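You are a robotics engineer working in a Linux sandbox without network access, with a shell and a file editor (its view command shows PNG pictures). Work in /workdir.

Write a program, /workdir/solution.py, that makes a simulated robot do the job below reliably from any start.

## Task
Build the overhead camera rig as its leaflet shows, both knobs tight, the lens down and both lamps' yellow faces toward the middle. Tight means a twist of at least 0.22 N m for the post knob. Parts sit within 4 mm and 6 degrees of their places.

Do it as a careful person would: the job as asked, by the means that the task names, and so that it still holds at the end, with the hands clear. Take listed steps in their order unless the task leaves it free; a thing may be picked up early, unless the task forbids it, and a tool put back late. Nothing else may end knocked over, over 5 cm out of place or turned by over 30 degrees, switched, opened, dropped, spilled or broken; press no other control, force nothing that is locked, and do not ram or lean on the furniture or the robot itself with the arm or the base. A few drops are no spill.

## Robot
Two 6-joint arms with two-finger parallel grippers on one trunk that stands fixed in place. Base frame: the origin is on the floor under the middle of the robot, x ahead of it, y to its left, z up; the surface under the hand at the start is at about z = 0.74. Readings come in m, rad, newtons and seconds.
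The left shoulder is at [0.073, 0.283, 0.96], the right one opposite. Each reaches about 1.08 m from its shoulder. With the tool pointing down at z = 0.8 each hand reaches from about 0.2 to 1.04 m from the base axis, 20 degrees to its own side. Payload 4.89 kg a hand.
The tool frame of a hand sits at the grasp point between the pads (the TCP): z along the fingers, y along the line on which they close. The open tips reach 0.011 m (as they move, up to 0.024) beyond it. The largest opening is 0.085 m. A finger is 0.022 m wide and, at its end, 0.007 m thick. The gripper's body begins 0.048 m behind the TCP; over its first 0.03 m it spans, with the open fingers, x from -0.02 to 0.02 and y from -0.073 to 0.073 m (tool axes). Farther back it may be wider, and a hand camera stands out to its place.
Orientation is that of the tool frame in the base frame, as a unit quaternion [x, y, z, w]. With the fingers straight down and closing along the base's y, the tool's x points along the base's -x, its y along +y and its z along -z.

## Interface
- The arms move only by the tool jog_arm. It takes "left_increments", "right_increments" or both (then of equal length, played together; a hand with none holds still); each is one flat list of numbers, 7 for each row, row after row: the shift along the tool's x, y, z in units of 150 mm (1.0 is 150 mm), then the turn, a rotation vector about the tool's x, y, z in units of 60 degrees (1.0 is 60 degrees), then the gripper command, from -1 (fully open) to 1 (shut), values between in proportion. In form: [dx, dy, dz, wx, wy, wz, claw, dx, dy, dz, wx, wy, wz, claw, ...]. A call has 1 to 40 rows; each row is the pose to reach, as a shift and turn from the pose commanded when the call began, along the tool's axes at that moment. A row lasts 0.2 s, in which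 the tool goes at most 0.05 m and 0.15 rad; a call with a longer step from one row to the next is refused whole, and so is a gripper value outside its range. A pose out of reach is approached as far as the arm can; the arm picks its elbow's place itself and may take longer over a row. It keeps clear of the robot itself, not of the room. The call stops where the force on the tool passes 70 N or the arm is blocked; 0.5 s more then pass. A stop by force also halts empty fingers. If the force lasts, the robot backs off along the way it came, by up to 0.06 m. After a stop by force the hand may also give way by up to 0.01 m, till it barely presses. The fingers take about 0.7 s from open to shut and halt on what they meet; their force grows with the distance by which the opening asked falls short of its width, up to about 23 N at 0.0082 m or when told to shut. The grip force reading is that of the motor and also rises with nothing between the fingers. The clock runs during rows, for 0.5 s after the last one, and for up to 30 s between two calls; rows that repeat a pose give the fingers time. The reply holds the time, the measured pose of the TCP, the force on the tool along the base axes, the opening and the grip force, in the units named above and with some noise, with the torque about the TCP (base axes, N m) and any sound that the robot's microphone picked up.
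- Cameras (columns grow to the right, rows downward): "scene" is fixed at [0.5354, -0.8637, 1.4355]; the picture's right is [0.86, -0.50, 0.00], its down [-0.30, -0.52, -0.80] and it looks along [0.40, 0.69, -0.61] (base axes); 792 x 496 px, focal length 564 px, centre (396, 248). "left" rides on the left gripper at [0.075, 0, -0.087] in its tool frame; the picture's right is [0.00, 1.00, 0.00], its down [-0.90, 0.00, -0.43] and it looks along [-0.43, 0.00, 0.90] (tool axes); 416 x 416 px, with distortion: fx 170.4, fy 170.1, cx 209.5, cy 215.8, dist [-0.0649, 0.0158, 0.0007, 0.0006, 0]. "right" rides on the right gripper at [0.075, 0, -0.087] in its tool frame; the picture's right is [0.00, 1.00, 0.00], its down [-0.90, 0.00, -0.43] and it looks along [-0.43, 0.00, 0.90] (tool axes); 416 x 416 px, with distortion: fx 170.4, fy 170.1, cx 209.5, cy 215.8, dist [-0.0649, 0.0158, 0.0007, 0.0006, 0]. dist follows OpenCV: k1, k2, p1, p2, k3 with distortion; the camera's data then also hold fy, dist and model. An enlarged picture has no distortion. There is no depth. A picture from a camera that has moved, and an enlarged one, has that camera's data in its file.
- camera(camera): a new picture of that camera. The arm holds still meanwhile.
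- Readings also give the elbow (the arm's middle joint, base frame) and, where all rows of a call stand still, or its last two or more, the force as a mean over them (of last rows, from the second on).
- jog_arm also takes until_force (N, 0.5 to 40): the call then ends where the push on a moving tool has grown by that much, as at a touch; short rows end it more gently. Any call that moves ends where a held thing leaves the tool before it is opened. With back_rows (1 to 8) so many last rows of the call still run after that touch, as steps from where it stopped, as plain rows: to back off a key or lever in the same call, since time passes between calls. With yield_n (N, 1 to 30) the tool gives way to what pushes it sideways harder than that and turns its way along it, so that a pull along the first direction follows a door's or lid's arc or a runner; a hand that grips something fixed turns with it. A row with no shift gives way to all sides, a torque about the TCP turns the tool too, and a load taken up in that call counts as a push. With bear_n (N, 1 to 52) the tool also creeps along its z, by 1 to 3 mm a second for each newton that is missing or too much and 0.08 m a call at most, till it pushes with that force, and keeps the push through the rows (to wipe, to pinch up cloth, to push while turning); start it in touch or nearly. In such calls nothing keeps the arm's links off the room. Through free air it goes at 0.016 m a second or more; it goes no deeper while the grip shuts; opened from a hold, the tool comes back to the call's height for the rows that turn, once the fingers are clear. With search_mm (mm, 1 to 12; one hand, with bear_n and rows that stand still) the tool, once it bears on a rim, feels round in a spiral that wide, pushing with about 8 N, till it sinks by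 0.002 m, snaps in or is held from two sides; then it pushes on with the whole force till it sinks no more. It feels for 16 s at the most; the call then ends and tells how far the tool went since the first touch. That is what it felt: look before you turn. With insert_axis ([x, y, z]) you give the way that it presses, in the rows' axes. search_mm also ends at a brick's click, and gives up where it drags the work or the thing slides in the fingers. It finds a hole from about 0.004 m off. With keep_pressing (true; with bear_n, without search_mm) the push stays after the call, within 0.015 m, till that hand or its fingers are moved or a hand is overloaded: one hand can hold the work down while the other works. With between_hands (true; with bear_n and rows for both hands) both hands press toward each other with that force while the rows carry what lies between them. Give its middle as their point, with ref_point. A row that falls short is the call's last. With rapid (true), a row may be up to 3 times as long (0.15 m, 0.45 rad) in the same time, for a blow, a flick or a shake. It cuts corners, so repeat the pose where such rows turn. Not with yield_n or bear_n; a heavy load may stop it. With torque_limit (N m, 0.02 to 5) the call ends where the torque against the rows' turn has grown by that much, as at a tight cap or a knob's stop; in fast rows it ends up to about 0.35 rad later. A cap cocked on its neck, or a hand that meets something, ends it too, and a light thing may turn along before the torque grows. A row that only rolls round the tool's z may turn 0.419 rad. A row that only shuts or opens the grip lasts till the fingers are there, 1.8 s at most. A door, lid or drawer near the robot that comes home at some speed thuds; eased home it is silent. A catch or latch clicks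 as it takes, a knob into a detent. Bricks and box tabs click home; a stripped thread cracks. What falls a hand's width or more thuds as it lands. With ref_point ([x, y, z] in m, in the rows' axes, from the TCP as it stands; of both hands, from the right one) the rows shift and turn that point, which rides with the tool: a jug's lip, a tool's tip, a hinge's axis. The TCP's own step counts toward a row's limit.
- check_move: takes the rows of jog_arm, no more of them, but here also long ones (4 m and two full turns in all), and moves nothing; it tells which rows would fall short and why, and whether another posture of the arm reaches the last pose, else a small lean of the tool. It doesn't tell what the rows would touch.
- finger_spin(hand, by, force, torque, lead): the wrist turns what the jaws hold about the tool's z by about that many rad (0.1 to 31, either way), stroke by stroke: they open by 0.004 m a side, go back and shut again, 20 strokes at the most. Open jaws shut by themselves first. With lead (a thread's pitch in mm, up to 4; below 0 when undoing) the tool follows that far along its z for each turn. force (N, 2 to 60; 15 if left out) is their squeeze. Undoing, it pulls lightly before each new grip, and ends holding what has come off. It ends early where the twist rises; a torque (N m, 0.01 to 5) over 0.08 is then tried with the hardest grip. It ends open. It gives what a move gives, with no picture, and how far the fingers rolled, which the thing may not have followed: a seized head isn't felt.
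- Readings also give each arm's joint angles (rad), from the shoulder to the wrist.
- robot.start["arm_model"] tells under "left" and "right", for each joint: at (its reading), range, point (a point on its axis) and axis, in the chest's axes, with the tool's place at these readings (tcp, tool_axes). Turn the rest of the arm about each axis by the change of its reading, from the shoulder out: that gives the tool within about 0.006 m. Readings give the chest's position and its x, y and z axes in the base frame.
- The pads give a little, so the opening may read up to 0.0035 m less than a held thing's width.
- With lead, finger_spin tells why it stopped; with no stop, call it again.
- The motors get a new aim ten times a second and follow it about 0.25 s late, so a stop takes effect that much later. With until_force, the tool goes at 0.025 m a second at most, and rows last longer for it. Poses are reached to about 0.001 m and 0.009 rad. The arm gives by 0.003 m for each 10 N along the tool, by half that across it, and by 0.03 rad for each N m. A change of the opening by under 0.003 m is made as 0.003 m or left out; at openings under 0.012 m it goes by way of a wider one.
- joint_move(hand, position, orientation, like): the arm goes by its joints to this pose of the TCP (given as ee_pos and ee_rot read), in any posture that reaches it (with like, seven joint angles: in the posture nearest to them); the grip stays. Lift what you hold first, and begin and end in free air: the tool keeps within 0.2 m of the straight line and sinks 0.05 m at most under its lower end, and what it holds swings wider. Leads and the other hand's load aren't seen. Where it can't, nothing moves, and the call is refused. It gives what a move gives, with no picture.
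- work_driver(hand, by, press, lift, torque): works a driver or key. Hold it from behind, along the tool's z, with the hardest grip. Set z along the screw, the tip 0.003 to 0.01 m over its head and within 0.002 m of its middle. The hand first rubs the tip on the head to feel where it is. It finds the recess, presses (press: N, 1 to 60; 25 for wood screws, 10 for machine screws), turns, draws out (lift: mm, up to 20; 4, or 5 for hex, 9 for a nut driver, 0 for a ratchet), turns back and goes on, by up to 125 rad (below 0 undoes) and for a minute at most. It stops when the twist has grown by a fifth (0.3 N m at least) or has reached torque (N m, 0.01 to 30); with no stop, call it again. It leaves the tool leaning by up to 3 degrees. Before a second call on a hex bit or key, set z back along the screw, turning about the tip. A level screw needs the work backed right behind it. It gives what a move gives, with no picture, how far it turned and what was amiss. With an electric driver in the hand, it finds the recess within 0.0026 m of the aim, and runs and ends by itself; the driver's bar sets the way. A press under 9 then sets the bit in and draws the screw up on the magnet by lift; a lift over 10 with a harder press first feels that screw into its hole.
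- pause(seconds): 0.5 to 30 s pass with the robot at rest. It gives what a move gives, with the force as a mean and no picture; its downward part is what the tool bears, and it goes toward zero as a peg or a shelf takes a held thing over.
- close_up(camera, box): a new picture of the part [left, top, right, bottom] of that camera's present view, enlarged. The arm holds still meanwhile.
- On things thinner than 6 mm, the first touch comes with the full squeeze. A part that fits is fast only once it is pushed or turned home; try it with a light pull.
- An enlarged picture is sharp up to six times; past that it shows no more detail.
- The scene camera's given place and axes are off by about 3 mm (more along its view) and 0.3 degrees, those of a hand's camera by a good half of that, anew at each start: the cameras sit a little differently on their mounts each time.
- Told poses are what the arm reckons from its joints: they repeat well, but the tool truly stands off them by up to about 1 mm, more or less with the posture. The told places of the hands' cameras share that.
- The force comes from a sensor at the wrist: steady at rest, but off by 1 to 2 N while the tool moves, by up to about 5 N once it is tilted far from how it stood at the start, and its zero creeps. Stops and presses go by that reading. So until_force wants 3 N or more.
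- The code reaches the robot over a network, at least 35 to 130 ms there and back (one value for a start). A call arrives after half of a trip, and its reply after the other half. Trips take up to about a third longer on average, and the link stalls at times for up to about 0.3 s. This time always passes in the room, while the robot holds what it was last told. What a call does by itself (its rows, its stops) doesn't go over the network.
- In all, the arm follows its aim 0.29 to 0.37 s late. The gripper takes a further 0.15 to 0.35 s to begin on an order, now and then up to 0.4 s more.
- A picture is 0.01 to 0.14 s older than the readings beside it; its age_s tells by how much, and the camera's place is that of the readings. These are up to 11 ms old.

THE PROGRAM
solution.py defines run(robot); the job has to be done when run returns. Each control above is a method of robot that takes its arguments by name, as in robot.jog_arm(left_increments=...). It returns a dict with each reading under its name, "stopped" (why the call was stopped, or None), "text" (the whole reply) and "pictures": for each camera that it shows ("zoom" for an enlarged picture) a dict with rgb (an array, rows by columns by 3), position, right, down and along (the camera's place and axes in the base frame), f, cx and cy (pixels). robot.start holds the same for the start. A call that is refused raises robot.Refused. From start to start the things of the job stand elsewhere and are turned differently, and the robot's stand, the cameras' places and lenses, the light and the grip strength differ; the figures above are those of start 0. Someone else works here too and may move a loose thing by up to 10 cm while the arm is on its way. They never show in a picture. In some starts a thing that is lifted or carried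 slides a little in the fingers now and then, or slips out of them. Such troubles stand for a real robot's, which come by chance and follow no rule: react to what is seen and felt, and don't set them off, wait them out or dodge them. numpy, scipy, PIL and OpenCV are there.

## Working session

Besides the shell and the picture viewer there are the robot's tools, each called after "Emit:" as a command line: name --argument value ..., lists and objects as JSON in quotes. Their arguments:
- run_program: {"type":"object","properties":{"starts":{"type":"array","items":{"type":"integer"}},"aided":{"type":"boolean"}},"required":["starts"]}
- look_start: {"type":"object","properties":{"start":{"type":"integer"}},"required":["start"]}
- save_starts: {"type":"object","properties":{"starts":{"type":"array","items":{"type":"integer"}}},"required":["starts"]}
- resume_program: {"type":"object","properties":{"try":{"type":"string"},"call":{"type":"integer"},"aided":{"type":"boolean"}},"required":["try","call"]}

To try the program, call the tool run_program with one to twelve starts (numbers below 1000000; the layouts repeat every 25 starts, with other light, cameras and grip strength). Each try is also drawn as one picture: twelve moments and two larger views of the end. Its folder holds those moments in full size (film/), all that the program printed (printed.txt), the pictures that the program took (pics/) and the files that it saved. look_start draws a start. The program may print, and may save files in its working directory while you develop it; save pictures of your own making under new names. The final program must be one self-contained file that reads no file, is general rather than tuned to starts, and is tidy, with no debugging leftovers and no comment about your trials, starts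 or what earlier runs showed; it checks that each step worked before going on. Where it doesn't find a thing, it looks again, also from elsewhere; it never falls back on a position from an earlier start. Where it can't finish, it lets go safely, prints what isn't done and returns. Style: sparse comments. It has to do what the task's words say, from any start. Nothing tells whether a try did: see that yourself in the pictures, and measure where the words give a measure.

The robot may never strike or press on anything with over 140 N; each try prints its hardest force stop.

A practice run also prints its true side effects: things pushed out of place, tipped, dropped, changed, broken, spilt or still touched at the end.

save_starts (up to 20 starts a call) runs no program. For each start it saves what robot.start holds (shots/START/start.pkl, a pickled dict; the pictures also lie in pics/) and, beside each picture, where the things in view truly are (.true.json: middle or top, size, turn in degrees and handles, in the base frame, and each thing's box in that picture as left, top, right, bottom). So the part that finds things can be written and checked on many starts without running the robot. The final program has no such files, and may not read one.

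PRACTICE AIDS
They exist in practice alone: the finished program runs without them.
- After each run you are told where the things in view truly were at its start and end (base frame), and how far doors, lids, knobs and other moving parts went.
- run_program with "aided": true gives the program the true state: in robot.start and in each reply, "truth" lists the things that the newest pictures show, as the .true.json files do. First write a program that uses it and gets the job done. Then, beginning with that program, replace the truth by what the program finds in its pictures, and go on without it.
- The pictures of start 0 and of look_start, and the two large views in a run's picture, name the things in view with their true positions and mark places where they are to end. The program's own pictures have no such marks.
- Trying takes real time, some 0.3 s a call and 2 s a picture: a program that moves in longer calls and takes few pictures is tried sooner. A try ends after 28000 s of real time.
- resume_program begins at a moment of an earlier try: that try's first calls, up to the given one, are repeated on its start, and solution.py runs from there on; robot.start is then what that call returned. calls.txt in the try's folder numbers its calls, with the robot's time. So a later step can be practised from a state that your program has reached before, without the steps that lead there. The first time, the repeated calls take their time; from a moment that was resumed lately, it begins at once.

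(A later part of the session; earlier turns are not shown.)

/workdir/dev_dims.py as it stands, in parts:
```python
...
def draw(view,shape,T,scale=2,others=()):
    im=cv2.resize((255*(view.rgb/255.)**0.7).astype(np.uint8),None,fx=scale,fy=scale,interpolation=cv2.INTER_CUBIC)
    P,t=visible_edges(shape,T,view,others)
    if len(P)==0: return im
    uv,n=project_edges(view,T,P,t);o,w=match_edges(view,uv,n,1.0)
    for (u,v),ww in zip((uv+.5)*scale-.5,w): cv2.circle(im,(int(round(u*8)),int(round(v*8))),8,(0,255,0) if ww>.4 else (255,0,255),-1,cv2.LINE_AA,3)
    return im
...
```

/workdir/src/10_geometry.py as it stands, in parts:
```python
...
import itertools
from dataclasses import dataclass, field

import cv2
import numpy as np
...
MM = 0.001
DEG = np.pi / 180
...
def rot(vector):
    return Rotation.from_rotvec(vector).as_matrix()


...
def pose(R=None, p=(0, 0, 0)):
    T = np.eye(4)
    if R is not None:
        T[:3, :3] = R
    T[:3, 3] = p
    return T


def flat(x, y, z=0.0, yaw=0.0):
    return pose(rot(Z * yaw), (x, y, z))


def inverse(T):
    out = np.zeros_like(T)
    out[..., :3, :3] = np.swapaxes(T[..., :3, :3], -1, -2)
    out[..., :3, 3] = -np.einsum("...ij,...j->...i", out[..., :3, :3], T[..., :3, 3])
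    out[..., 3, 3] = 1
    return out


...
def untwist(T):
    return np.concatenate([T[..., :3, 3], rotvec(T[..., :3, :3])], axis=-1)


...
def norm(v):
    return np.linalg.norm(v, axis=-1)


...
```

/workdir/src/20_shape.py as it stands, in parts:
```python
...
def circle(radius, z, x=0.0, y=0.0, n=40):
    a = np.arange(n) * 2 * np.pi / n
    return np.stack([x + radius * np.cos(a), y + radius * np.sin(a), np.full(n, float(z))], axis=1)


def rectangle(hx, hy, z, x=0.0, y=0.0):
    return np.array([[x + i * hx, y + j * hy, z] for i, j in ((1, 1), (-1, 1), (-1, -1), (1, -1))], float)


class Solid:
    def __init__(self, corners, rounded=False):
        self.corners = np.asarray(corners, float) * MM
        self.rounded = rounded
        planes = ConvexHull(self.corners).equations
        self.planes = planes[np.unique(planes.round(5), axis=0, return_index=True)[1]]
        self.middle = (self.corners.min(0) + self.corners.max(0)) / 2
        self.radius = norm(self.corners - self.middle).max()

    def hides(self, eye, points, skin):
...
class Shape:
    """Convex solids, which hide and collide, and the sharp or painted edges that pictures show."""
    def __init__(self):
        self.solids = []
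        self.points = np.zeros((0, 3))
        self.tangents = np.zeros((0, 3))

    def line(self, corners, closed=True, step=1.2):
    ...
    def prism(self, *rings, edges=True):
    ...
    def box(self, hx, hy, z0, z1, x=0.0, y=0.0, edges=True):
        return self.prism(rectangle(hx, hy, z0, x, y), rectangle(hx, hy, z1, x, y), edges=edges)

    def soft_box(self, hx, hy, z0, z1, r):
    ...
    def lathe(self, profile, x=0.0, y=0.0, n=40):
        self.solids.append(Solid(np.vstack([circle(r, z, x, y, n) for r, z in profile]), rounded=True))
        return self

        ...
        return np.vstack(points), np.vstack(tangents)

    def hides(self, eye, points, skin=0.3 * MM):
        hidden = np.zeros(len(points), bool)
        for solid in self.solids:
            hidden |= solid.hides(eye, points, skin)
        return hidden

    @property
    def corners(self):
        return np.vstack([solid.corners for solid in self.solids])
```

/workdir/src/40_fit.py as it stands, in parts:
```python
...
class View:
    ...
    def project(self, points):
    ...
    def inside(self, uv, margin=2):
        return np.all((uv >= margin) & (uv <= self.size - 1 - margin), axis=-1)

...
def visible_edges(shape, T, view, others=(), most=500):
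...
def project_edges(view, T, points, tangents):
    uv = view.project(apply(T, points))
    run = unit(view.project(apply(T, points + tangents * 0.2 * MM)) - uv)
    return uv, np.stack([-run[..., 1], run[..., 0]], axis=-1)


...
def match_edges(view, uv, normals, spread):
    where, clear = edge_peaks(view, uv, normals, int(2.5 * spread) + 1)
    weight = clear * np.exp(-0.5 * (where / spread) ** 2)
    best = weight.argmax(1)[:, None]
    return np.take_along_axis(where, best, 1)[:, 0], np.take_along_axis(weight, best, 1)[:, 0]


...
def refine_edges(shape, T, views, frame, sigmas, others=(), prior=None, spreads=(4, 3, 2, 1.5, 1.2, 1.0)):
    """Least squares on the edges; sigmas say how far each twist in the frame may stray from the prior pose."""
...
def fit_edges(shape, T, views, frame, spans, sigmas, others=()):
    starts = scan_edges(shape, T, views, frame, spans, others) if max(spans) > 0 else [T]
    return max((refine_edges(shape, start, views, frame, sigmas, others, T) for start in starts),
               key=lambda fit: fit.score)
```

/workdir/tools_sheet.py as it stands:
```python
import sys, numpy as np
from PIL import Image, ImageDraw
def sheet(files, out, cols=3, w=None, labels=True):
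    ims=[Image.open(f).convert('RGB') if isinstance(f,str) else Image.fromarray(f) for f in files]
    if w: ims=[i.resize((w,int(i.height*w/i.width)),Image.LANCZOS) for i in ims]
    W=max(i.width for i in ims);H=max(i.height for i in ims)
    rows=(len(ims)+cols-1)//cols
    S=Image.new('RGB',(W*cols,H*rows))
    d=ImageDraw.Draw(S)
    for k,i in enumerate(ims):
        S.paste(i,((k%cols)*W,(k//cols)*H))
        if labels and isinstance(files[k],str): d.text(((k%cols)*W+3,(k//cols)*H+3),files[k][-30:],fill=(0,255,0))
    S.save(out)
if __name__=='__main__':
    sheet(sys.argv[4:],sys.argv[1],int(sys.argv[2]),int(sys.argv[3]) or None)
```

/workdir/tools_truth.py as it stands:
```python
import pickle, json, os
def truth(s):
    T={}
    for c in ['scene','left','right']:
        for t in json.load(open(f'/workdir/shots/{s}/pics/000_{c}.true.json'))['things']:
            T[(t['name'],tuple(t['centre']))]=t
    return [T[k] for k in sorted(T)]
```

```bash
cd /workdir && python3 - <<'EOF'
import pickle, numpy as np
np.set_printoptions(precision=4,suppress=True,linewidth=200)
for s in range(12):
    d=pickle.load(open(f'shots/{s}/start.pkl','rb'))
    print(s,d['chest position'],np.round(d['chest axes'],4).tolist(),d['left_ee_pos'],d['right_ee_pos'],d['left_ee_rot'])
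d=pickle.load(open('shots/0/start.pkl','rb'))
print(d.keys())
for h in('left','right'):
    m=d['arm_model'][h]
    print(m)
print({k:v for k,v in d['pictures']['left'].items() if k!='rgb'})
EOF
cat runs/004_start0/printed.txt | head -30 | cut -c1-400; cat exp/e2.py
```

```text
0 [0.0002, -0.0002, 0.9599] [[1.0, 0.0, 0.0], [0.0, 1.0, 0.0], [0.0, 0.0, 1.0]] [0.6285, 0.3387, 1.0749] [0.6038, -0.2663, 0.9885] [-0.001, 1.0, 0.0, 0.0]
1 [-0.0002, 0.0001, 0.9599] [[1.0, 0.0, 0.0], [0.0, 1.0, 0.0], [0.0, 0.0, 1.0]] [0.6356, 0.3437, 1.0858] [0.6318, -0.1606, 1.045] [0.0, 1.0, 0.0, 0.0]
2 [0.0002, 0.0001, 0.9599] [[1.0, 0.0, 0.0], [0.0, 1.0, 0.0], [0.0, 0.0, 1.0]] [0.5417, 0.1432, 1.0236] [0.6563, -0.3324, 1.0263] [0.0, 1.0, 0.0, 0.0]
3 [-0.0, 0.0001, 0.9601] [[1.0, 0.0, 0.0], [0.0, 1.0, 0.0], [0.0, 0.0, 1.0]] [0.526, 0.1939, 1.0474] [0.5561, -0.2372, 1.0308] [-0.001, 1.0, -0.001, 0.0]
4 [0.0001, 0.0001, 0.9602] [[1.0, 0.0, 0.0], [0.0, 1.0, 0.0], [0.0, 0.0, 1.0]] [0.7251, 0.2801, 0.9844] [0.6346, -0.2669, 1.0215] [0.0, 1.0, 0.0, 0.0]
5 [-0.0, 0.0001, 0.96] [[1.0, 0.0, 0.0], [0.0, 1.0, 0.0], [0.0, 0.0, 1.0]] [0.5963, 0.2772, 1.088] [0.6456, -0.2346, 0.9893] [0.0, 1.0, 0.0, 0.0]
6 [0.0, -0.0, 0.96] [[1.0, 0.0, 0.0], [0.0, 1.0, 0.0], [0.0, 0.0, 1.0]] [0.566, 0.2001, 1.0766] [0.6157, -0.2863, 1.0722] [0.0, 1.0, -0.001, 0.001]
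7 [0.0001, 0.0001, 0.9601] [[1.0, 0.0, 0.0], [0.0, 1.0, 0.0], [0.0, 0.0, 1.0]] [0.5885, 0.384, 1.0592] [0.4008, -0.5851, 1.0058] [0.0, 1.0, 0.0, 0.0]
8 [0.0001, -0.0001, 0.9598] [[1.0, 0.0, 0.0], [0.0, 1.0, 0.0], [0.0, 0.0, 1.0]] [0.5611, 0.2964, 0.9833] [0.6831, -0.224, 1.0157] [0.0, 1.0, -0.001, 0.0]
9 [0.0001, 0.0001, 0.96] [[1.0, 0.0, 0.0], [0.0, 1.0, 0.0], [0.0, 0.0, 1.0]] [0.674, 0.4189, 0.9994] [0.6788, -0.2319, 1.0134] [0.0, 1.0, 0.0, 0.0]
10 [0.0, -0.0001, 0.9601] [[1.0, 0.0, 0.0], [0.0, 1.0, 0.0], [0.0, 0.0, 1.0]] [0.5637, 0.2853, 1.0184] [0.6959, -0.3311, 1.0588] [-0.001, 1.0, 0.0, 0.0]
11 [0.0001, -0.0001, 0.96] [[1.0, 0.0, 0.0], [0.0, 1.0, 0.0], [0.0, 0.0, 1.0]] [0.5741, 0.2582, 1.08] [0.5464, -0.1242, 1.0885] [0.0, 1.0, 0.0, 0.0]
dict_keys(['stopped', 'text', 't', 'left_ee_pos', 'left_ee_rot', 'left_ft_force', 'left_ft_torque', 'left_grip_width', 'left_gripper_force', 'left_joint angles', 'left_elbow', 'right_ee_pos', 'right_ee_rot', 'right_ft_force', 'right_ft_torque', 'right_grip_width', 'right_gripper_force', 'right_joint angles', 'right_elbow', 'chest position', 'chest axes', 'pictures', 'arm_model'])
{'at': [-0.09338, 0.16895, 0.0, 1.56032, 1.7291, 1.57045, -0.09093], 'range': [[-2.96706, 2.96706], [-1.65806, 1.95477], [0.0, 0.0], [0.03491, 2.86234], [-1.15192, 4.76475], [-2.96706, 2.96706], [-3.05433, 3.05433]], 'point': [[0.06, 0.42, 0.0], [0.0729, 0.2826, 0.0], [0.0729, 0.2826, 0.0], [0.1318, 0.4197, 0.4189], [0.5172, 0.4558, 0.357], [0.5291, 0.3294, 0.357], [0.6286, 0.3387, 0.257]], 'axis': [[0.0, 0.0, -1.0], [-0.0933, 0.9956, 0.0], [0.0, 0.0, 0.0], [-0.0933, 0.9956, 0.0], [0.0933, -0.9956, 0.0], [0.9956, 0.0933, -0.0003], [0.0003, 0.0005, 1.0]], 'slides': [False, False, False, False, False, False, False], 'tcp': [0.6286, 0.3386, 0.115], 'tool_axes':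 [[-1.0, -0.0026, 0.0003], [-0.0026, 1.0, -0.0005], [-0.0003, -0.0005, -1.0]]}
{'at': [0.03613, 0.20176, 0.0, 1.75022, 1.95215, 1.57097, 0.03595], 'range': [[-2.96706, 2.96706], [-1.65806, 1.95477], [0.0, 0.0], [0.03491, 2.86234], [-1.15192, 4.76475], [-2.96706, 2.96706], [-3.05433, 3.05433]], 'point': [[0.06, -0.42, 0.0], [0.055, -0.2821, 0.0], [0.055, -0.2821, 0.0], [0.1448, -0.4099, 0.4164], [0.5085, -0.3968, 0.2706], [0.5039, -0.2699, 0.2706], [0.6038, -0.2663, 0.1706]], 'axis': [[0.0, 0.0, 1.0], [-0.036, 0.9993, 0.0], [0.0, 0.0, 0.0], [-0.036, 0.9993, 0.0], [0.036, -0.9993, 0.0], [-0.9994, -0.036, -0.0002], [0.0002, -0.0001, -1.0]], 'slides': [False, False, False, False, False, False, False], 'tcp': [0.6039, -0.2663, 0.0285], 'tool_axes': [[-1.0, -0.0002, -0.0002], [-0.0002, 1.0, -0.0001], [0.0002, -0.0001, -1.0]]}
{'position': array([0.5535, 0.338 , 1.1622]), 'right': array([-0.0031,  1.    , -0.0002]), 'down': array([0.9022, 0.0029, 0.4313]), 'along': array([ 0.4313,  0.0012, -0.9022]), 'f': 170.4, 'cx': 209.5, 'cy': 215.8, 'fy': 170.1, 'dist': array([-0.0649,  0.0158,  0.0007,  0.0006,  0.    ]), 'model': 'radial', 'age_s': 0.084}
w0.085 t 8.3 [0.6999, -0.3305, 0.9296] F [-0.9, 0.5, -0.1] M [-0.07, -0.07, 0.07] w 0.0853 0.2
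w0.060 t 11.1 [0.6999, -0.3305, 0.9296] F [-1.1, 0.5, -0.1] M [-0.05, -0.09, 0.09] w 0.0598 0.1
w0.035 t 13.8 [0.6999, -0.3305, 0.9296] F [-1.2, 0.5, -0.2] M [-0.07, -0.09, 0.09] w 0.0354 0.1
w0.000 t 16.6 [0.6999, -0.3305, 0.9296] F [-1.1, 0.6, 0.0] M [-0.07, -0.09, 0.08] w 0.0 17.6
at t 25.2 [0.9086, -0.2191, 0.7772] F [-0.7, -0.8, 0.6] M [0.13, -0.09, 0.01] w 0.0598 0.1
shut t 27.4 [0.9086, -0.2197, 0.7765] F [-1.2, -2.8, 0.5] M [-0.02, -0.16, 0.02] w 0.0309 22.8
lift t 29.1 [0.9077, -0.2197, 0.7775] F [1.3, -3.9, -10.6] M [0.06, 0.05, -0.04] w 0.0309 22.9
[{'name': 'rig base', 'centre': [0.875, -0.072, 0.76], 'size': [0.34, 0.14, 0.04], 'yaw': -86.0, 'tilt': 0, 'foot_top_z': [0.74, 0.781]}]
lift t 30.9 [0.9083, -0.2184, 0.788] F [-2.9, 1.7, -15.1] M [-0.33, -0.44, 0.27] w 0.0309 22.9
[{'name': 'rig base', 'centre': [0.875, -0.071, 0.766], 'size': [0.34, 0.14, 0.04], 'yaw': -85.0, 'tilt': 2, 'foot_top_z': [0.74, 0.792]}]
lift t 32.8 [0.9086, -0.2174, 0.7949] F [-1.7, 3.7, -15.5] M [-0.77, -0.05, -0.14] w 0.0313 23.2
[{'name': 'rig base', 'centre': [0.875, -0.07, 0.769], 'size': [0.34, 0.14, 0.04], 'yaw': -85.0, 'tilt': 3, 'foot_top_z': [0.739, 0.799]}]
down t 35.0 [0.9083, -0.2194, 0.7826] F [-0.4, 1.0, -13.1] M [-0.38, 0.17, -0.12] w 0.0309 22.6
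drag t 36.8 [0.9272, -0.2186, 0.782] F [-4.7, 2.0, -13.4] M [-0.32, -0.18, 0.71] w 0.0316 22.4
[([0.886, -0.073, 0.762], -82.0)]
drag t 38.7 [0.9474, -0.2186, 0.7825] F [-5.4, 3.6, -14.0] M [-0.51, -0.32, 0.86] w 0.0326 23.2
[([0.898, -0.075, 0.762], -79.0)]
drag t 40.5 [0.9462, -0.2386, 0.7811] F [-3.3, 4.8, -13.9] M [-0.28, 0.13, 0.35] w 0.032 22.8
[([0.902, -0.093, 0.761], -81.0)]
drag t 43.0 [0.9091, -0.2429, 0.783] F [4.4, -4.8, -12.1] M [-0.14, 0.22, -0.76] w 0.0313 23.2
[([0.883, -0.094, 0.761], -88.0)]
drag t 45.8 [0.9073, -0.1838, 0.7832] F [1.6, -8.2, -12.1] M [-0.2, 0.09, 0.04] w 0.0309 22.7
[([0.875, -0.036, 0.76], -85.0)]
turn t 49.3 [0.9069, -0.1826, 0.7836] F [-1.4, -4.6, -12.3] M [-0.21, -0.14, 0.77] w 0.0347 22.7
[([0.873, -0.034, 0.76], -86.0)]
0 0 [ 0.6 -0.2  0.5] [ 5. -3.  1.]
0 1 [-0.2  0.6  0.6] [-3.  5.  1.]
0 2 [ 0.5  0.  -0.5] [-3. -3.  1.]
0 3 [-0.7 -0.2 -0.1] [ 2.  1. -7.]
0 p [-0.7 -0.3 -0.1] [ 2.  1. -7.]
def brief(b,h,tag):
    L=b.last;print(tag,'t',L['t'],L[h+'_ee_pos'],'F',L[h+'_ft_force'],'M',L[h+'_ft_torque'],'w',L[h+'_grip_width'],L[h+'_gripper_force'])
def run(robot):
    b=Bot(robot)
    sc=robot.start['pictures']['scene'];eye=np.array(sc['position'])
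    p=np.array([0.70,-0.33,0.93]);d=p+[0,0,.1]-eye;d/=np.linalg.norm(d)
    zt=np.array([0,0,-1.])-d*(-d[2]);zt/=np.linalg.norm(zt)
    def box(c,h):
        e=c-eye;u=sc['f']*(e@sc['right'])/(e@sc['along'])+sc['cx'];v=sc['f']*(e@sc['down'])/(e@sc['along'])+sc['cy']
        return [max(0,u-h*1.6),max(0,v-h),min(792,u+h*1.6),min(496,v+h)]
    R=np.stack([np.cross(d,zt),d,zt],1)
    b.move('right',pose(R,p),hold=3);b.shot('scene',box(p-zt*0.11,130),'side')
    R2=R@rz(np.pi/2)
    b.move('right',pose(R2,p),hold=3)
    for w in (0.085,0.06,0.035,0.0):
        b.jaws('right',w,hold=5);brief(b,'right','w%.3f'%w);b.shot('scene',box(p-zt*0.07,100),'front');b.shot('right',None,'fing');b.shot('right',[130,200,290,360],'fing')
    b.jaws('right',0.06)
    t=things(robot,'rig base')[0];a=np.radians(-85.3)
    B=pose(rz(a),[0.876,-0.071,0.74]);s=(B@[0.15,0.02,0.03,1])[:3]
    G=pose(down(a+np.pi/2),s+[0,0,0.007])
    up=G.copy();up[2,3]+=0.1
    b.move('right',up,hold=2);b.move('right',G,hold=2,step=0.02);brief(b,'right','at')
    b.jaws('right',0,hold=3);brief(b,'right','shut')
    for k in range(3):
        b.shift('right',[0,0,0.008],hold=4);brief(b,'right','lift');b.shot('scene',[220,190,440,370],'base');print([x for x in b.log[-1]['truth'] if x['name']=='rig base'])
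    b.move('right',G,hold=3,step=0.005);brief(b,'right','down')
    for dd in ([0.02,0,0],[0.02,0,0],[0,-0.02,0],[-0.04,0.0,0],[0,0.06,0]):
        b.shift('right',dd,step=0.008,hold=2);brief(b,'right','drag');b.shot('scene',[220,190,440,370],'base');print([(x['centre'],x['yaw']) for x in b.log[-1]['truth'] if x['name']=='rig base'])
    T=b.T('right');T[:3,:3]=rz(-0.2)@T[:3,:3]
    b.move('right',T,turn=0.02,hold=2);brief(b,'right','turn');b.shot('scene',[220,190,440,370],'base');print([(x['centre'],x['yaw']) for x in b.log[-1]['truth'] if x['name']=='rig base'])
    b.jaws('right',0.06,hold=3);b.shift('right',[0,0,0.1])
    # how well small corrections work
    for k in range(4):
        T=pose(down(0.5*k-.5,0.1*k),[0.7,-0.3+0.05*k,0.95])
        for j in range(4):
            b.move('right',T,hold=2);print(k,j,np.round((b.T('right')[:3,3]-T[:3,3])*1000,1),np.round(Rot.from_matrix((inv(T)@b.T('right'))[:3,:3]).as_rotvec()*1000))
        b.take(robot.pause(seconds=1));print(k,'p',np.round((b.T('right')[:3,3]-T[:3,3])*1000,1),np.round(Rot.from_matrix((inv(T)@b.T('right'))[:3,:3]).as_rotvec()*1000))
    b.save()
```

```bash
cd /workdir && python3 - <<'EOF'
import pickle, numpy as np
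from tools_sheet import sheet
np.set_printoptions(precision=4,suppress=True,linewidth=200)
for f in ('10_geometry','20_shape','40_fit'): exec(open(f'/workdir/src/{f}.py').read())
ims=[]
for s in (0,3,7,9):
    L=pickle.load(open(f'runs/006_start{s}/log.pkl','rb'))
    F=[p for p in L if p['tag']=='fingers']
    for p in (F[0],F[2]):
        v=View(p,p['cam']);M=inverse(p['T'][p['cam']])@v.told
        print(s,p['cam'],M[:3,3],M[:3,2],p['f'],p['cx'],p['cy'])
    ims.append((255*(F[s%4]['rgb']/255.)**.6).astype(np.uint8))
sheet(ims,'pics/a.png',2,700)
EOF
```

```text
0 left [ 0.0752  0.0001 -0.0876] [-0.4321  0.0005  0.9018] 333.0 207.3 62.6
0 right [ 0.0748  0.001  -0.087 ] [-0.4312  0.001   0.9023] 333.0 207.3 62.6
3 left [ 0.0751 -0.0001 -0.0875] [-0.429  -0.0011  0.9033] 333.0 207.3 62.6
3 right [ 0.0747  0.0013 -0.0865] [-0.4299 -0.002   0.9029] 333.0 207.3 62.6
7 left [ 0.0758 -0.0003 -0.0878] [-0.4315  0.0013  0.9021] 333.0 207.3 62.6
7 right [ 0.0742 -0.0006 -0.0867] [-0.4299  0.0013  0.9029] 333.0 207.3 62.6
9 left [ 0.0753 -0.0005 -0.0875] [-0.4331 -0.0007  0.9013] 333.0 207.3 62.6
9 right [ 0.0757  0.0014 -0.0859] [-0.4314 -0.0027  0.9021] 333.0 207.3 62.6
```

View /workdir/pics/a.png

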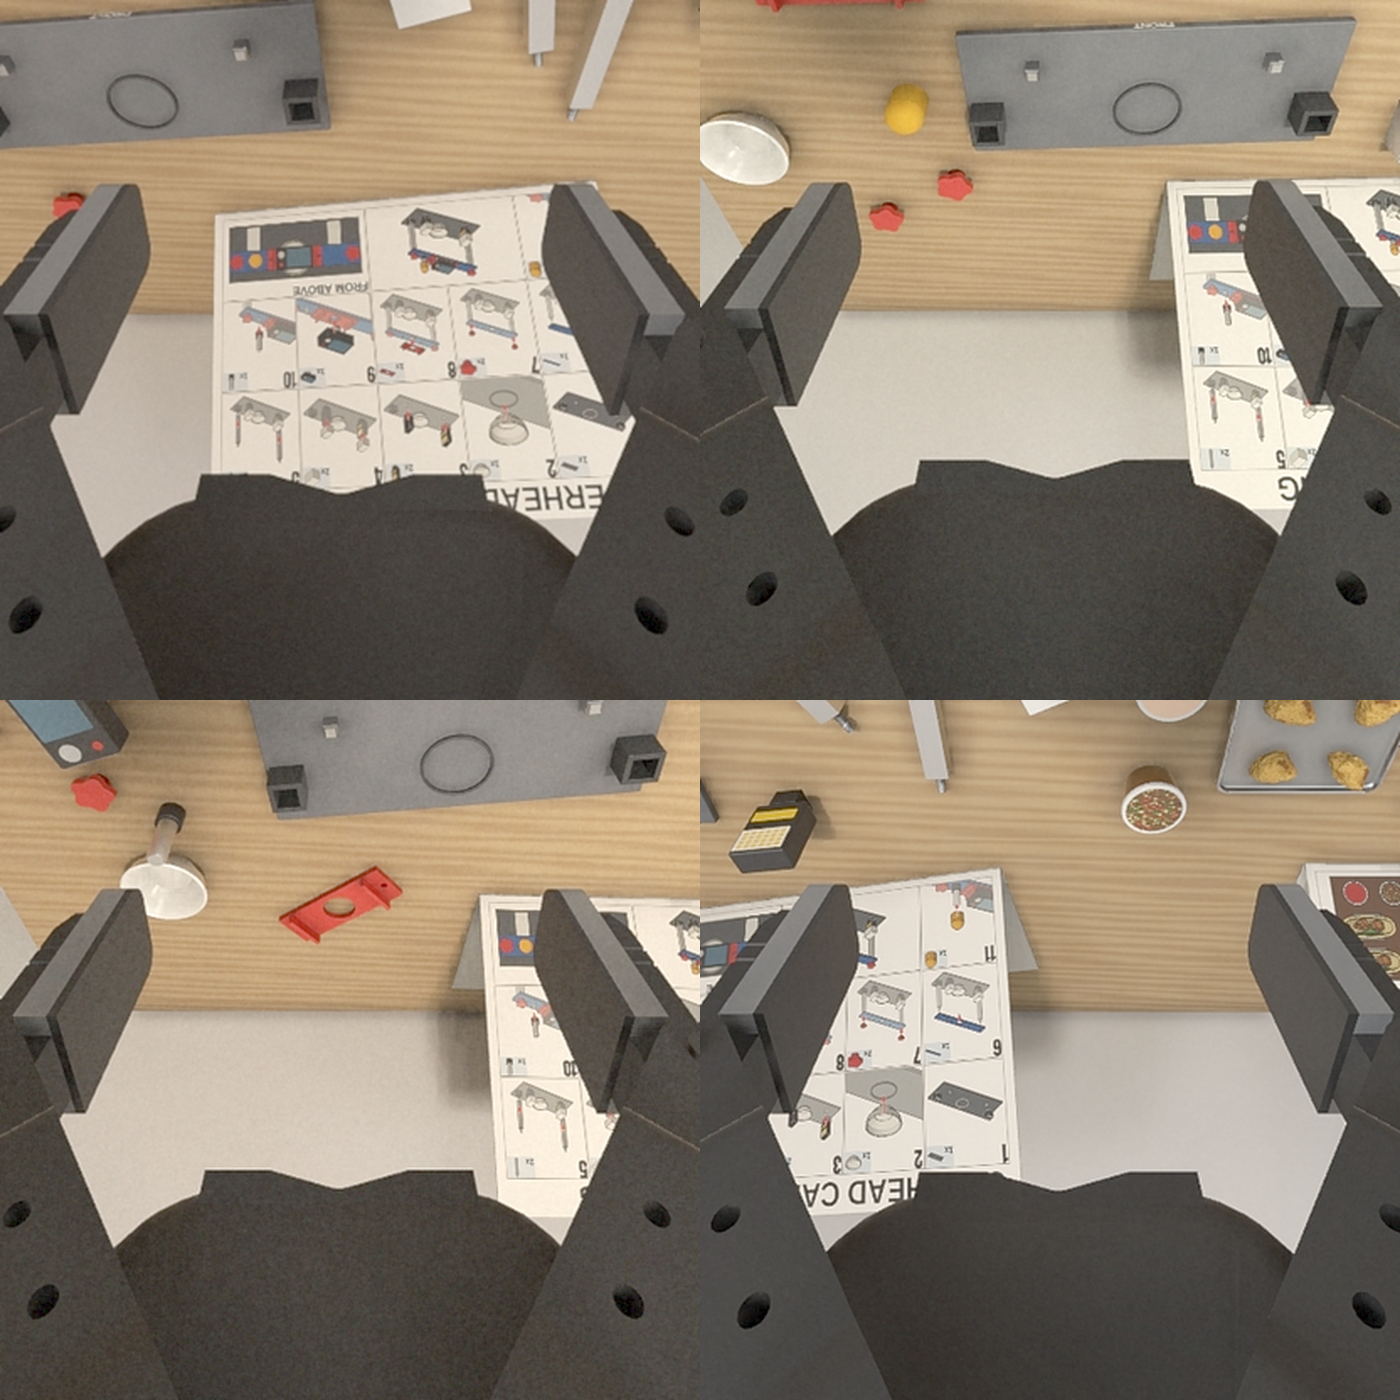

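```bash
cd /workdir && cat > dev_pads.py <<'EOF'
import pickle, numpy as np
from tools_sheet import sheet
np.set_printoptions(precision=2,suppress=True,linewidth=200)
for f in ('10_geometry','20_shape','40_fit'): exec(open(f'/workdir/src/{f}.py').read())
from dev_dims import draw
def pads(d):
    s=Shape()
    for k in(-1,1):
        y=k*d['w']/2;o=k*(d['w']/2+d['th']);t=d['t'];b=t-d['len'];x=d['x'];c=d['c']
        s.line([[x,y,t-c],[x,y,b],[-x,y,b],[-x,y,t-c]],closed=False,step=.6).line([[x,o,t-c],[x,o,b],[x,y,b]],closed=False,step=.6)
        s.line([[x-c,y,t],[c-x,y,t]],closed=False,step=.6)
    return s
d=dict(w=85.3,th=6.6,t=11,len=37.5,x=11,c=4)
V=[]
for s in range(12):
    L=pickle.load(open(f'runs/006_start{s}/log.pkl','rb'))
    if s<2:
        for h in HANDS: print(np.array([(inverse(p['T'][h])@View(p,h).told)[:3,3]*1000 for p in L if p['cam']==h and p['tag']=='survey'][::4]).ravel())
    V+=[(View(p,p['cam']),p['T'][p['cam']]) for p in L if p['tag']=='fingers']
def run(d,starts=None):
    out=[]
    for k,(v,T) in enumerate(V):
        sig=[.004]*3+[.003]*3
        out.append(fit_edges(pads(d),T,[v],T,[.006,.006,.006,0,0,0],sig) if starts is None else refine_edges(pads(d),starts[k].T,[v],T,sig,prior=T,spreads=(1.5,1,1,1)))
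    return out
F=run(d)
sc=lambda F:np.mean([f.score for f in F])
for it in range(2):
  for p in('th','len','x','t'):
    if p=='t': continue
    best=max(((sc(G:=run({**d,p:d[p]+e},F)),e,G) for e in(-.4,-.2,0,.2,.4)),key=lambda r:r[0])
    d[p]+=best[1];F=best[2]
  print(d,sc(F))
E=np.array([untwist(inverse(T)@f.T)*1000 for f,(v,T) in zip(F,V)])
print(np.hstack([E[0::2],E[1::2]])[:10]);print('mean',E.mean(0),'sd',E.std(0),'repeat',(E[0::2]-E[1::2]).std(0),min(f.score for f in F))
sheet([draw(V[k][0],pads(d),F[k].T) for k in(0,7)],'pics/a.png',2,None)
EOF
python3 dev_pads.py
```

```text
[ 75.19   0.01 -87.64  75.02  -0.11 -87.38  74.95   0.05 -87.07  75.02  -0.15 -87.19]
[ 74.76   1.02 -87.01  74.76   1.12 -86.6   74.71   0.9  -86.79  74.98   0.9  -86.97]
[ 74.97  -0.2  -87.58  74.89  -0.05 -87.79  74.9    0.75 -87.37  74.61  -0.01 -87.18]
[ 76.27  -0.13 -86.69  76.16   0.33 -86.96  75.89   0.03 -87.42  76.08   0.27 -87.48]Traceback (most recent call last):
  File "/workdir/dev_pads.py", line 26, in <module>
    F=run(d)
  File "/workdir/dev_pads.py", line 24, in run
    out.append(fit_edges(pads(d),T,[v],T,[.006,.006,.006,0,0,0],sig) if starts is None else refine_edges(pads(d),starts[k].T,[v],T,sig,prior=T,spreads=(1.5,1,1,1)))
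               ~~~~~~~~~^^^^^^^^^^^^^^^^^^^^^^^^^^^^^^^^^^^^^^^^^^^^
  File "<string>", line 172, in fit_edges
  File "<string>", line 125, in scan_edges
  File "<string>", line 107, in corners
    return _nx.concatenate(arrs, 0, dtype=dtype, casting=casting)
           ~~~~~~~~~~~~~~~^^^^^^^^^^^^^^^^^^^^^^^^^^^^^^^^^^^^^^^
ValueError: need at least one array to concatenate
```

View /workdir/pics/a.png

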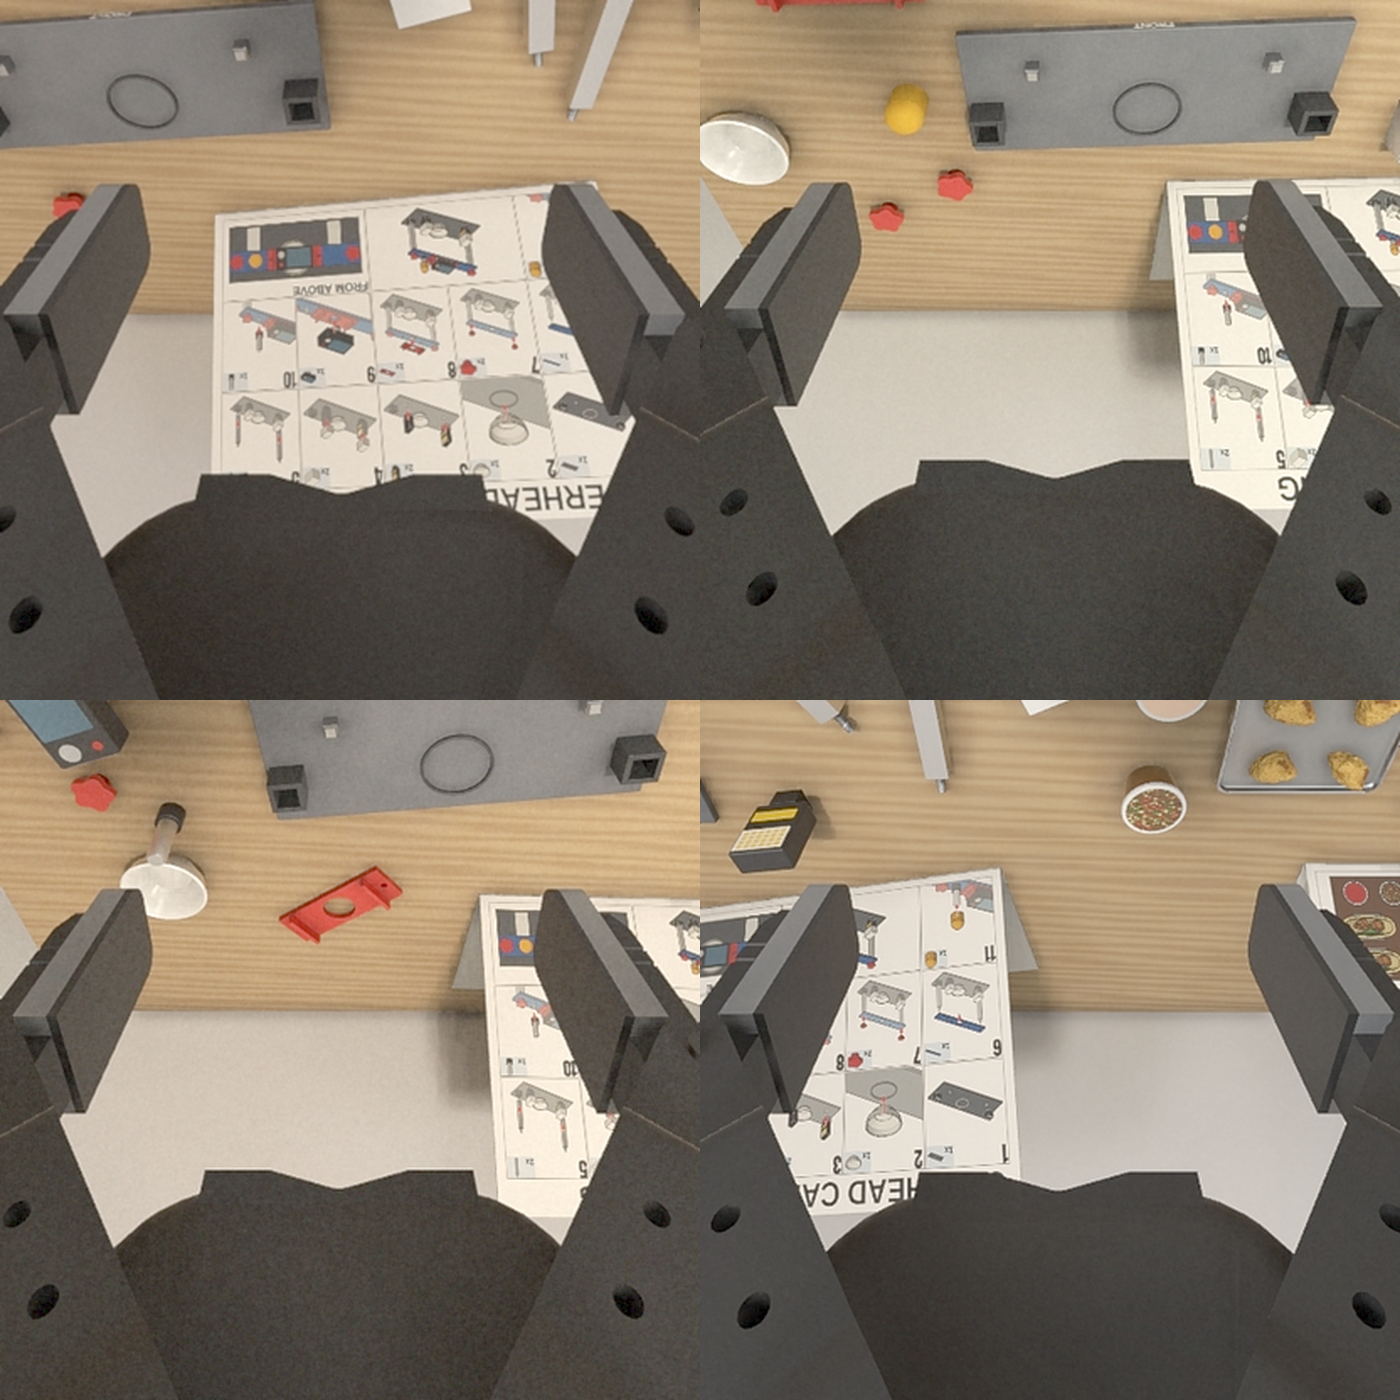

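```bash
cd /workdir && sed -i 's/return np.vstack(\[solid.corners for solid in self.solids\])/return np.vstack([self.points[::20]] + [solid.corners for solid in self.solids])/' src/20_shape.py && python3 dev_pads.py 2>&1 | tail -22
```

```text
[ 75.19   0.01 -87.64  75.02  -0.11 -87.38  74.95   0.05 -87.07  75.02  -0.15 -87.19]
[ 74.76   1.02 -87.01  74.76   1.12 -86.6   74.71   0.9  -86.79  74.98   0.9  -86.97]
[ 74.97  -0.2  -87.58  74.89  -0.05 -87.79  74.9    0.75 -87.37  74.61  -0.01 -87.18]
[ 76.27  -0.13 -86.69  76.16   0.33 -86.96  75.89   0.03 -87.42  76.08   0.27 -87.48]
{'w': 85.3, 'th': 6.6, 't': 11, 'len': 37.3, 'x': 11, 'c': 4} 0.748175367704126
{'w': 85.3, 'th': 6.6, 't': 11, 'len': 37.3, 'x': 11, 'c': 4} 0.7481009509134516
[[ 2.03 -0.57 -1.46 -1.4  -0.64  0.44  1.84 -0.82 -1.07 -0.83 -0.8   0.04]
 [ 0.12  3.27 -1.53 -0.15  0.01 -1.14  0.23  3.15 -1.49  0.29 -0.01 -1.56]
 [-0.29 -0.1  -0.64 -0.25  0.17  0.46 -0.8   0.15 -0.32 -0.6   0.29  0.24]
 [ 1.76 -0.76  2.04  1.34  0.12 -0.42  1.68 -0.47  1.67  1.71  0.66 -0.15]
 [ 1.    2.29  0.25  0.55 -0.14 -0.97  0.91  2.24  0.4  -0.48  0.05 -0.68]
 [-2.25 -0.13  1.84  0.88  0.25 -2.08 -2.49  0.18  1.62  1.19  0.07 -2.04]
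 [ 0.75 -0.94  0.97  0.43  0.46  0.23  0.72 -1.37  1.38  0.27  0.39  0.12]
 [ 0.46  1.8   2.42  0.97  0.56 -1.35  0.16  1.77  2.55  0.29  0.89 -1.36]
 [-1.2  -0.45  0.99  1.78  0.25 -1.75 -1.5  -0.4   1.21  2.45  0.76 -2.48]
 [ 0.8   1.12  1.87  1.48  0.22 -1.22  0.71  1.41  1.73  0.94 -0.21 -1.18]]
mean [ 0.43  0.45  0.59  0.04 -0.   -0.32] sd [1.53 1.1  1.9  1.24 0.43 0.98] repeat [0.19 0.21 0.2  0.58 0.3  0.5 ] 0.6622062667342562
```

```bash
cd /workdir
python3 - <<'EOF'
import re
p='/workdir/src/20_shape.py';s=open(p).read()
s=s.replace('''    def __init__(self, corners, rounded=False):
        self.corners = np.asarray(corners, float) * MM
        self.rounded = rounded
''','''    def __init__(self, corners, rounded=False, turned=False):
        self.corners = np.asarray(corners, float) * MM
        self.rounded = rounded
''').replace('''        self.radius = norm(self.corners - self.middle).max()
''','''        self.half = self.corners.max(0) - self.middle
        self.fillet = self.half[0] if turned else 0.0
        self.radius = norm(self.corners - self.middle).max()

    def distance(self, points):
        """Signed distance to the upright box or cylinder round the solid."""
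        q = np.abs(points - self.middle) - self.half
        x, y, z = q[..., 0] + self.fillet, q[..., 1] + self.fillet, q[..., 2]
        side = np.hypot(np.maximum(x, 0), np.maximum(y, 0)) + np.minimum(np.maximum(x, y), 0) - self.fillet
        return np.hypot(np.maximum(side, 0), np.maximum(z, 0)) + np.minimum(np.maximum(side, z), 0)

    def balls(self):
        radius = min(self.half.min(), 8 * MM)
        axes = [np.linspace(-h, h, int(np.ceil(2 * h / (15 * MM) - 0.05)) + 1) if h > MM else [0.0]
                for h in self.half - radius]
        grid = np.array(list(itertools.product(*axes)))
        if self.fillet > radius:
            grid[:, :2] *= np.minimum(1, (self.fillet - radius) / np.maximum(norm(grid[:, :2]), 1e-9))[:, None]
        return np.hstack([grid + self.middle, np.full((len(grid), 1), radius)])
''').replace('''for r, z in profile]), rounded=True))''','''for r, z in profile]), rounded=True, turned=True))''').replace('''    @property
    def corners(self):
''','''    def distance(self, points):
        return np.min([solid.distance(points) for solid in self.solids], axis=0)

    @cached_property
    def balls(self):
        return np.vstack([solid.balls() for solid in self.solids])

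    @cached_property
    def bounds(self):
        return np.array([self.corners.min(0), self.corners.max(0)])

    @cached_property
    def corners(self):
''')
open(p,'w').write(s)
p='/workdir/src/10_geometry.py';s=open(p).read()
s=s.replace("from dataclasses import dataclass, field\n","from dataclasses import dataclass, field\nfrom functools import cached_property, lru_cache\n")
open(p,'w').write(s)
EOF
cat > src/30_parts.py <<'EOF'


# ---------------------------------------------------------------- the parts (origin at the middle of the underside)

def base_shape():
    shape = Shape().soft_box(170, 70, 0, 12, 2.5).line(circle(29.5, 14, 0, 20)).line(circle(33, 14, 0, 20))
    for side in (-1, 1):
        shape.box(15.5, 15.5, 12, 40, side * 150, 20).line(rectangle(10.5, 10.5, 40, side * 150, 20))
        shape.prism(*[rectangle(half, half, z, side * 105, -35) for half, z in ((6, 12), (6, 25), (4, 28))])
    return shape


def bar_shape():
    shape = Shape().box(168, 25, 0, 10).line(circle(18.5, 10))
    shape.lathe([(5, 10), (5, 26), (3.8, 28)], 100, n=16).line(circle(3.8, 28, 100))
    for side in (-1, 1):
        shape.line(circle(5, 10, side * 150))
        shape.lathe([(3, 10), (3, 20), (1.8, 22)], side * 62, n=16).line(circle(1.8, 22, side * 62))
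    return shape


def lamp_shape():
    shape = Shape().soft_box(25, 13, 18, 82, 3).box(12.8, 12.8, 0, 18)
    for half, low, high in ((22, 53, 78), (20, 29.5, 42)):
        shape.line([[half, -13.1, low], [half, -13.1, high], [-half, -13.1, high], [-half, -13.1, low]])
    return shape


def post_shape():
    shape = Shape().prism(rectangle(8, 8, 0), rectangle(10, 10, 3), rectangle(10, 10, 170))
    return shape.lathe([(4, 170), (4, 190.5), (2.7, 192)], n=16)


def cradle_shape():
    shape = Shape().box(70, 25, 0, 8).line(circle(18.5, 8))
    for side in (-1, 1):
        shape.box(2.5, 25, 8, 20, side * 50.5).line(circle(3.7, 8, side * 62))
    return shape


def camera_shape():
    shape = Shape().soft_box(47, 28, 22, 52, 4).lathe([(17, 0), (17, 22)]).line(rectangle(30.7, 22.5, 52.1, -11.7))
    return shape.line(circle(8.3, 52.1, 33.6, -9.4)).line(circle(3.9, 52.1, 33.6, 15.3))


def microphone_shape():
    shape = Shape().lathe([(13, 0), (13, 20)]).lathe([(9, 20), (9, 61), (7, 66)])
    return shape.line(circle(7, 66)).line(circle(9, 20))


def windscreen_shape():
    return Shape().lathe([(18, 0)] + [(18 * np.cos(a), 28 + 14 * np.sin(a)) for a in np.linspace(0, 1.45, 7)])


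def dish_shape():
    return Shape().lathe([(27, 0), (27, 5), (39, 15), (44, 30), (43.5, 31)], n=48).line(circle(42, 31))


def knob_shape():
    def star(z):
        ring = circle(1, z, n=60)
        ring[:, :2] *= 17.7 + 2.2 * np.cos(5 * np.arctan2(ring[:, 1:2], ring[:, :1]))
        return ring
    shape = Shape().lathe([(10, 0), (10, 13)]).line(star(13)).line(star(20.6))
    shape.solids.append(Solid(np.vstack([circle(17.7, 13), circle(17.7, 20.6)]), turned=True))
    return shape


SHAPES = {
    "base": base_shape(), "bar": bar_shape(), "lamp": lamp_shape(), "hood": Shape().box(28.8, 16.8, 0, 32.5),
    "post": post_shape(), "cradle": cradle_shape(), "camera": camera_shape(), "microphone": microphone_shape(),
    "windscreen": windscreen_shape(), "dish": dish_shape(), "knob": knob_shape(),
}
EOF
cat > dev_common.py <<'EOF'
import pickle, numpy as np, glob, sys
np.set_printoptions(precision=2,suppress=True,linewidth=200)
from tools_sheet import sheet
from tools_truth import truth
for _f in sorted(glob.glob('/workdir/src/*.py')): exec(compile(open(_f).read(),_f,'exec'))
NAMES={'rig base':'base','cross bar':'bar','video lamp':'lamp','diffuser hood':'hood','square post':'post','camera cradle':'cradle','pocket camera':'camera','microphone':'microphone','microphone windscreen':'windscreen','prop dish':'dish','post knob':'knob'}
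def draw(view,bodies,scale=2,im=None):
    if im is None: im=cv2.resize((255*(view.rgb/255.)**0.7).astype(np.uint8),None,fx=scale,fy=scale,interpolation=cv2.INTER_CUBIC)
    for k,(shape,T) in enumerate(bodies):
        P,t=visible_edges(shape,T,view,bodies[:k]+bodies[k+1:])
        if len(P)==0: continue
        uv,n=project_edges(view,T,P,t);o,w=match_edges(view,uv,n,1.0)
        for (u,v),ww in zip((uv+.5)*scale-.5,w): cv2.circle(im,(int(round(u*8)),int(round(v*8))),6,(0,255,0) if ww>.4 else (255,0,255),-1,cv2.LINE_AA,3)
    return im
EOF
cat > dev_colour.py <<'EOF'
from dev_common import *
def finger_shape(w):
    s=Shape();t=11
    for k in(-1,1):
        s.box(11.5,7.5,t-38,t+.5,0,k*(w/2+7),edges=False)
        s.prism(rectangle(19,18,t-37,0,k*(w/2+15)),rectangle(20,38,-75,0,k*38),edges=False)
    return s.box(38,45,-125,-52,edges=False)
out={}
for s in range(12):
    L=pickle.load(open(f'runs/006_start{s}/log.pkl','rb'))
    V=[View(p,p['cam'],blinds=[(finger_shape(85),p['T'][p['cam']])]) for p in L if p['tag']=='survey']
    res=[]
    for t in truth(s):
        n=NAMES.get(t['name'])
        if not n: continue
        x,y,_=t['centre'];a=t['yaw']*DEG
        if n=='post': T=flat(x,y,.75,a+np.pi/2)@pose(rot(Y*np.pi/2))@pose(None,(0,0,-.096))
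        else: T=flat(x,y,.74,a)
        vs=[v for v in V if v.inside(v.project(np.array(t['centre'])),-20)]
        f=fit_edges(SHAPES[n],T,vs,pose(None,t['centre']),[.004,.004,0,0,0,0],[.005,.005,.002,1e-4,1e-4,.02])
        res.append((n,T,f.T,f.score))
    out[s]=res
    print(s,' '.join(f'{n[:4]}:{sc:.2f}' for n,T,F,sc in res))
pickle.dump(out,open('true_poses.pkl','wb'))
EOF
time python3 dev_colour.py
```

```text
0 crad:0.70 bar:0.67 hood:0.61 hood:0.62 micr:0.69 wind:0.62 came:0.78 knob:0.71 knob:0.71 dish:0.71 base:0.65 post:0.48 post:0.49 lamp:0.54 lamp:0.70
1 crad:0.62 bar:0.57 hood:0.92 hood:0.65 micr:0.63 wind:0.63 came:0.66 knob:0.48 knob:0.50 dish:0.63 base:0.51 post:0.56 post:0.48 lamp:0.67 lamp:0.81
2 crad:0.61 bar:0.67 hood:0.71 hood:0.70 micr:0.68 wind:0.60 came:0.74 knob:0.66 knob:0.66 dish:0.65 base:0.64 post:0.51 post:0.52 lamp:0.68 lamp:0.67
3 crad:0.63 bar:0.65 hood:0.84 hood:0.69 micr:0.63 wind:0.51 came:0.79 knob:0.58 knob:0.56 dish:0.69 base:0.65 post:0.60 post:0.56 lamp:0.62 lamp:0.71
4 crad:0.64 bar:0.58 hood:0.69 hood:0.64 micr:0.68 wind:0.48 came:0.70 knob:0.61 knob:0.59 dish:0.69 base:0.59 post:0.67 post:0.60 lamp:0.62 lamp:0.63
5 crad:0.54 bar:0.51 hood:0.60 hood:0.60 micr:0.65 wind:0.41 came:0.64 knob:0.69 knob:0.52 dish:0.57 base:0.49 post:0.56 post:0.50 lamp:0.53 lamp:0.57
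6 crad:0.50 bar:0.66 hood:0.64 hood:0.64 micr:0.64 wind:0.47 came:0.77 knob:0.71 knob:0.63 dish:0.60 base:0.60 post:0.43 post:0.48 lamp:0.67 lamp:0.61
7 crad:0.70 bar:0.54 hood:0.55 hood:0.60 micr:0.67 wind:0.63 came:0.77 knob:0.69 knob:0.71 dish:0.67 base:0.61 post:0.53 post:0.43 lamp:0.53 lamp:0.64
8 crad:0.56 bar:0.44 hood:0.68 hood:0.41 micr:0.70 wind:0.53 came:0.67 knob:0.56 knob:0.51 dish:0.55 base:0.50 post:0.61 post:0.52 lamp:0.60 lamp:0.37
9 crad:0.69 bar:0.76 hood:0.68 hood:0.82 micr:0.80 wind:0.63 came:0.73 knob:0.68 knob:0.73 dish:0.73 base:0.64 post:0.46 post:0.52 lamp:0.79 lamp:0.63
10 crad:0.60 bar:0.61 hood:0.74 hood:0.73 micr:0.56 wind:0.61 came:0.68 knob:0.73 knob:0.53 dish:0.49 base:0.60 post:0.72 post:0.64 lamp:0.66 lamp:0.73
11 crad:0.52 bar:0.54 hood:0.59 hood:0.54 micr:0.79 wind:0.59 came:0.66 knob:0.55 knob:0.56 dish:0.62 base:0.60 post:0.63 post:0.58 lamp:0.70 lamp:0.70
real	0m30.254s
user	0m30.017s
sys	0m0.304s
```

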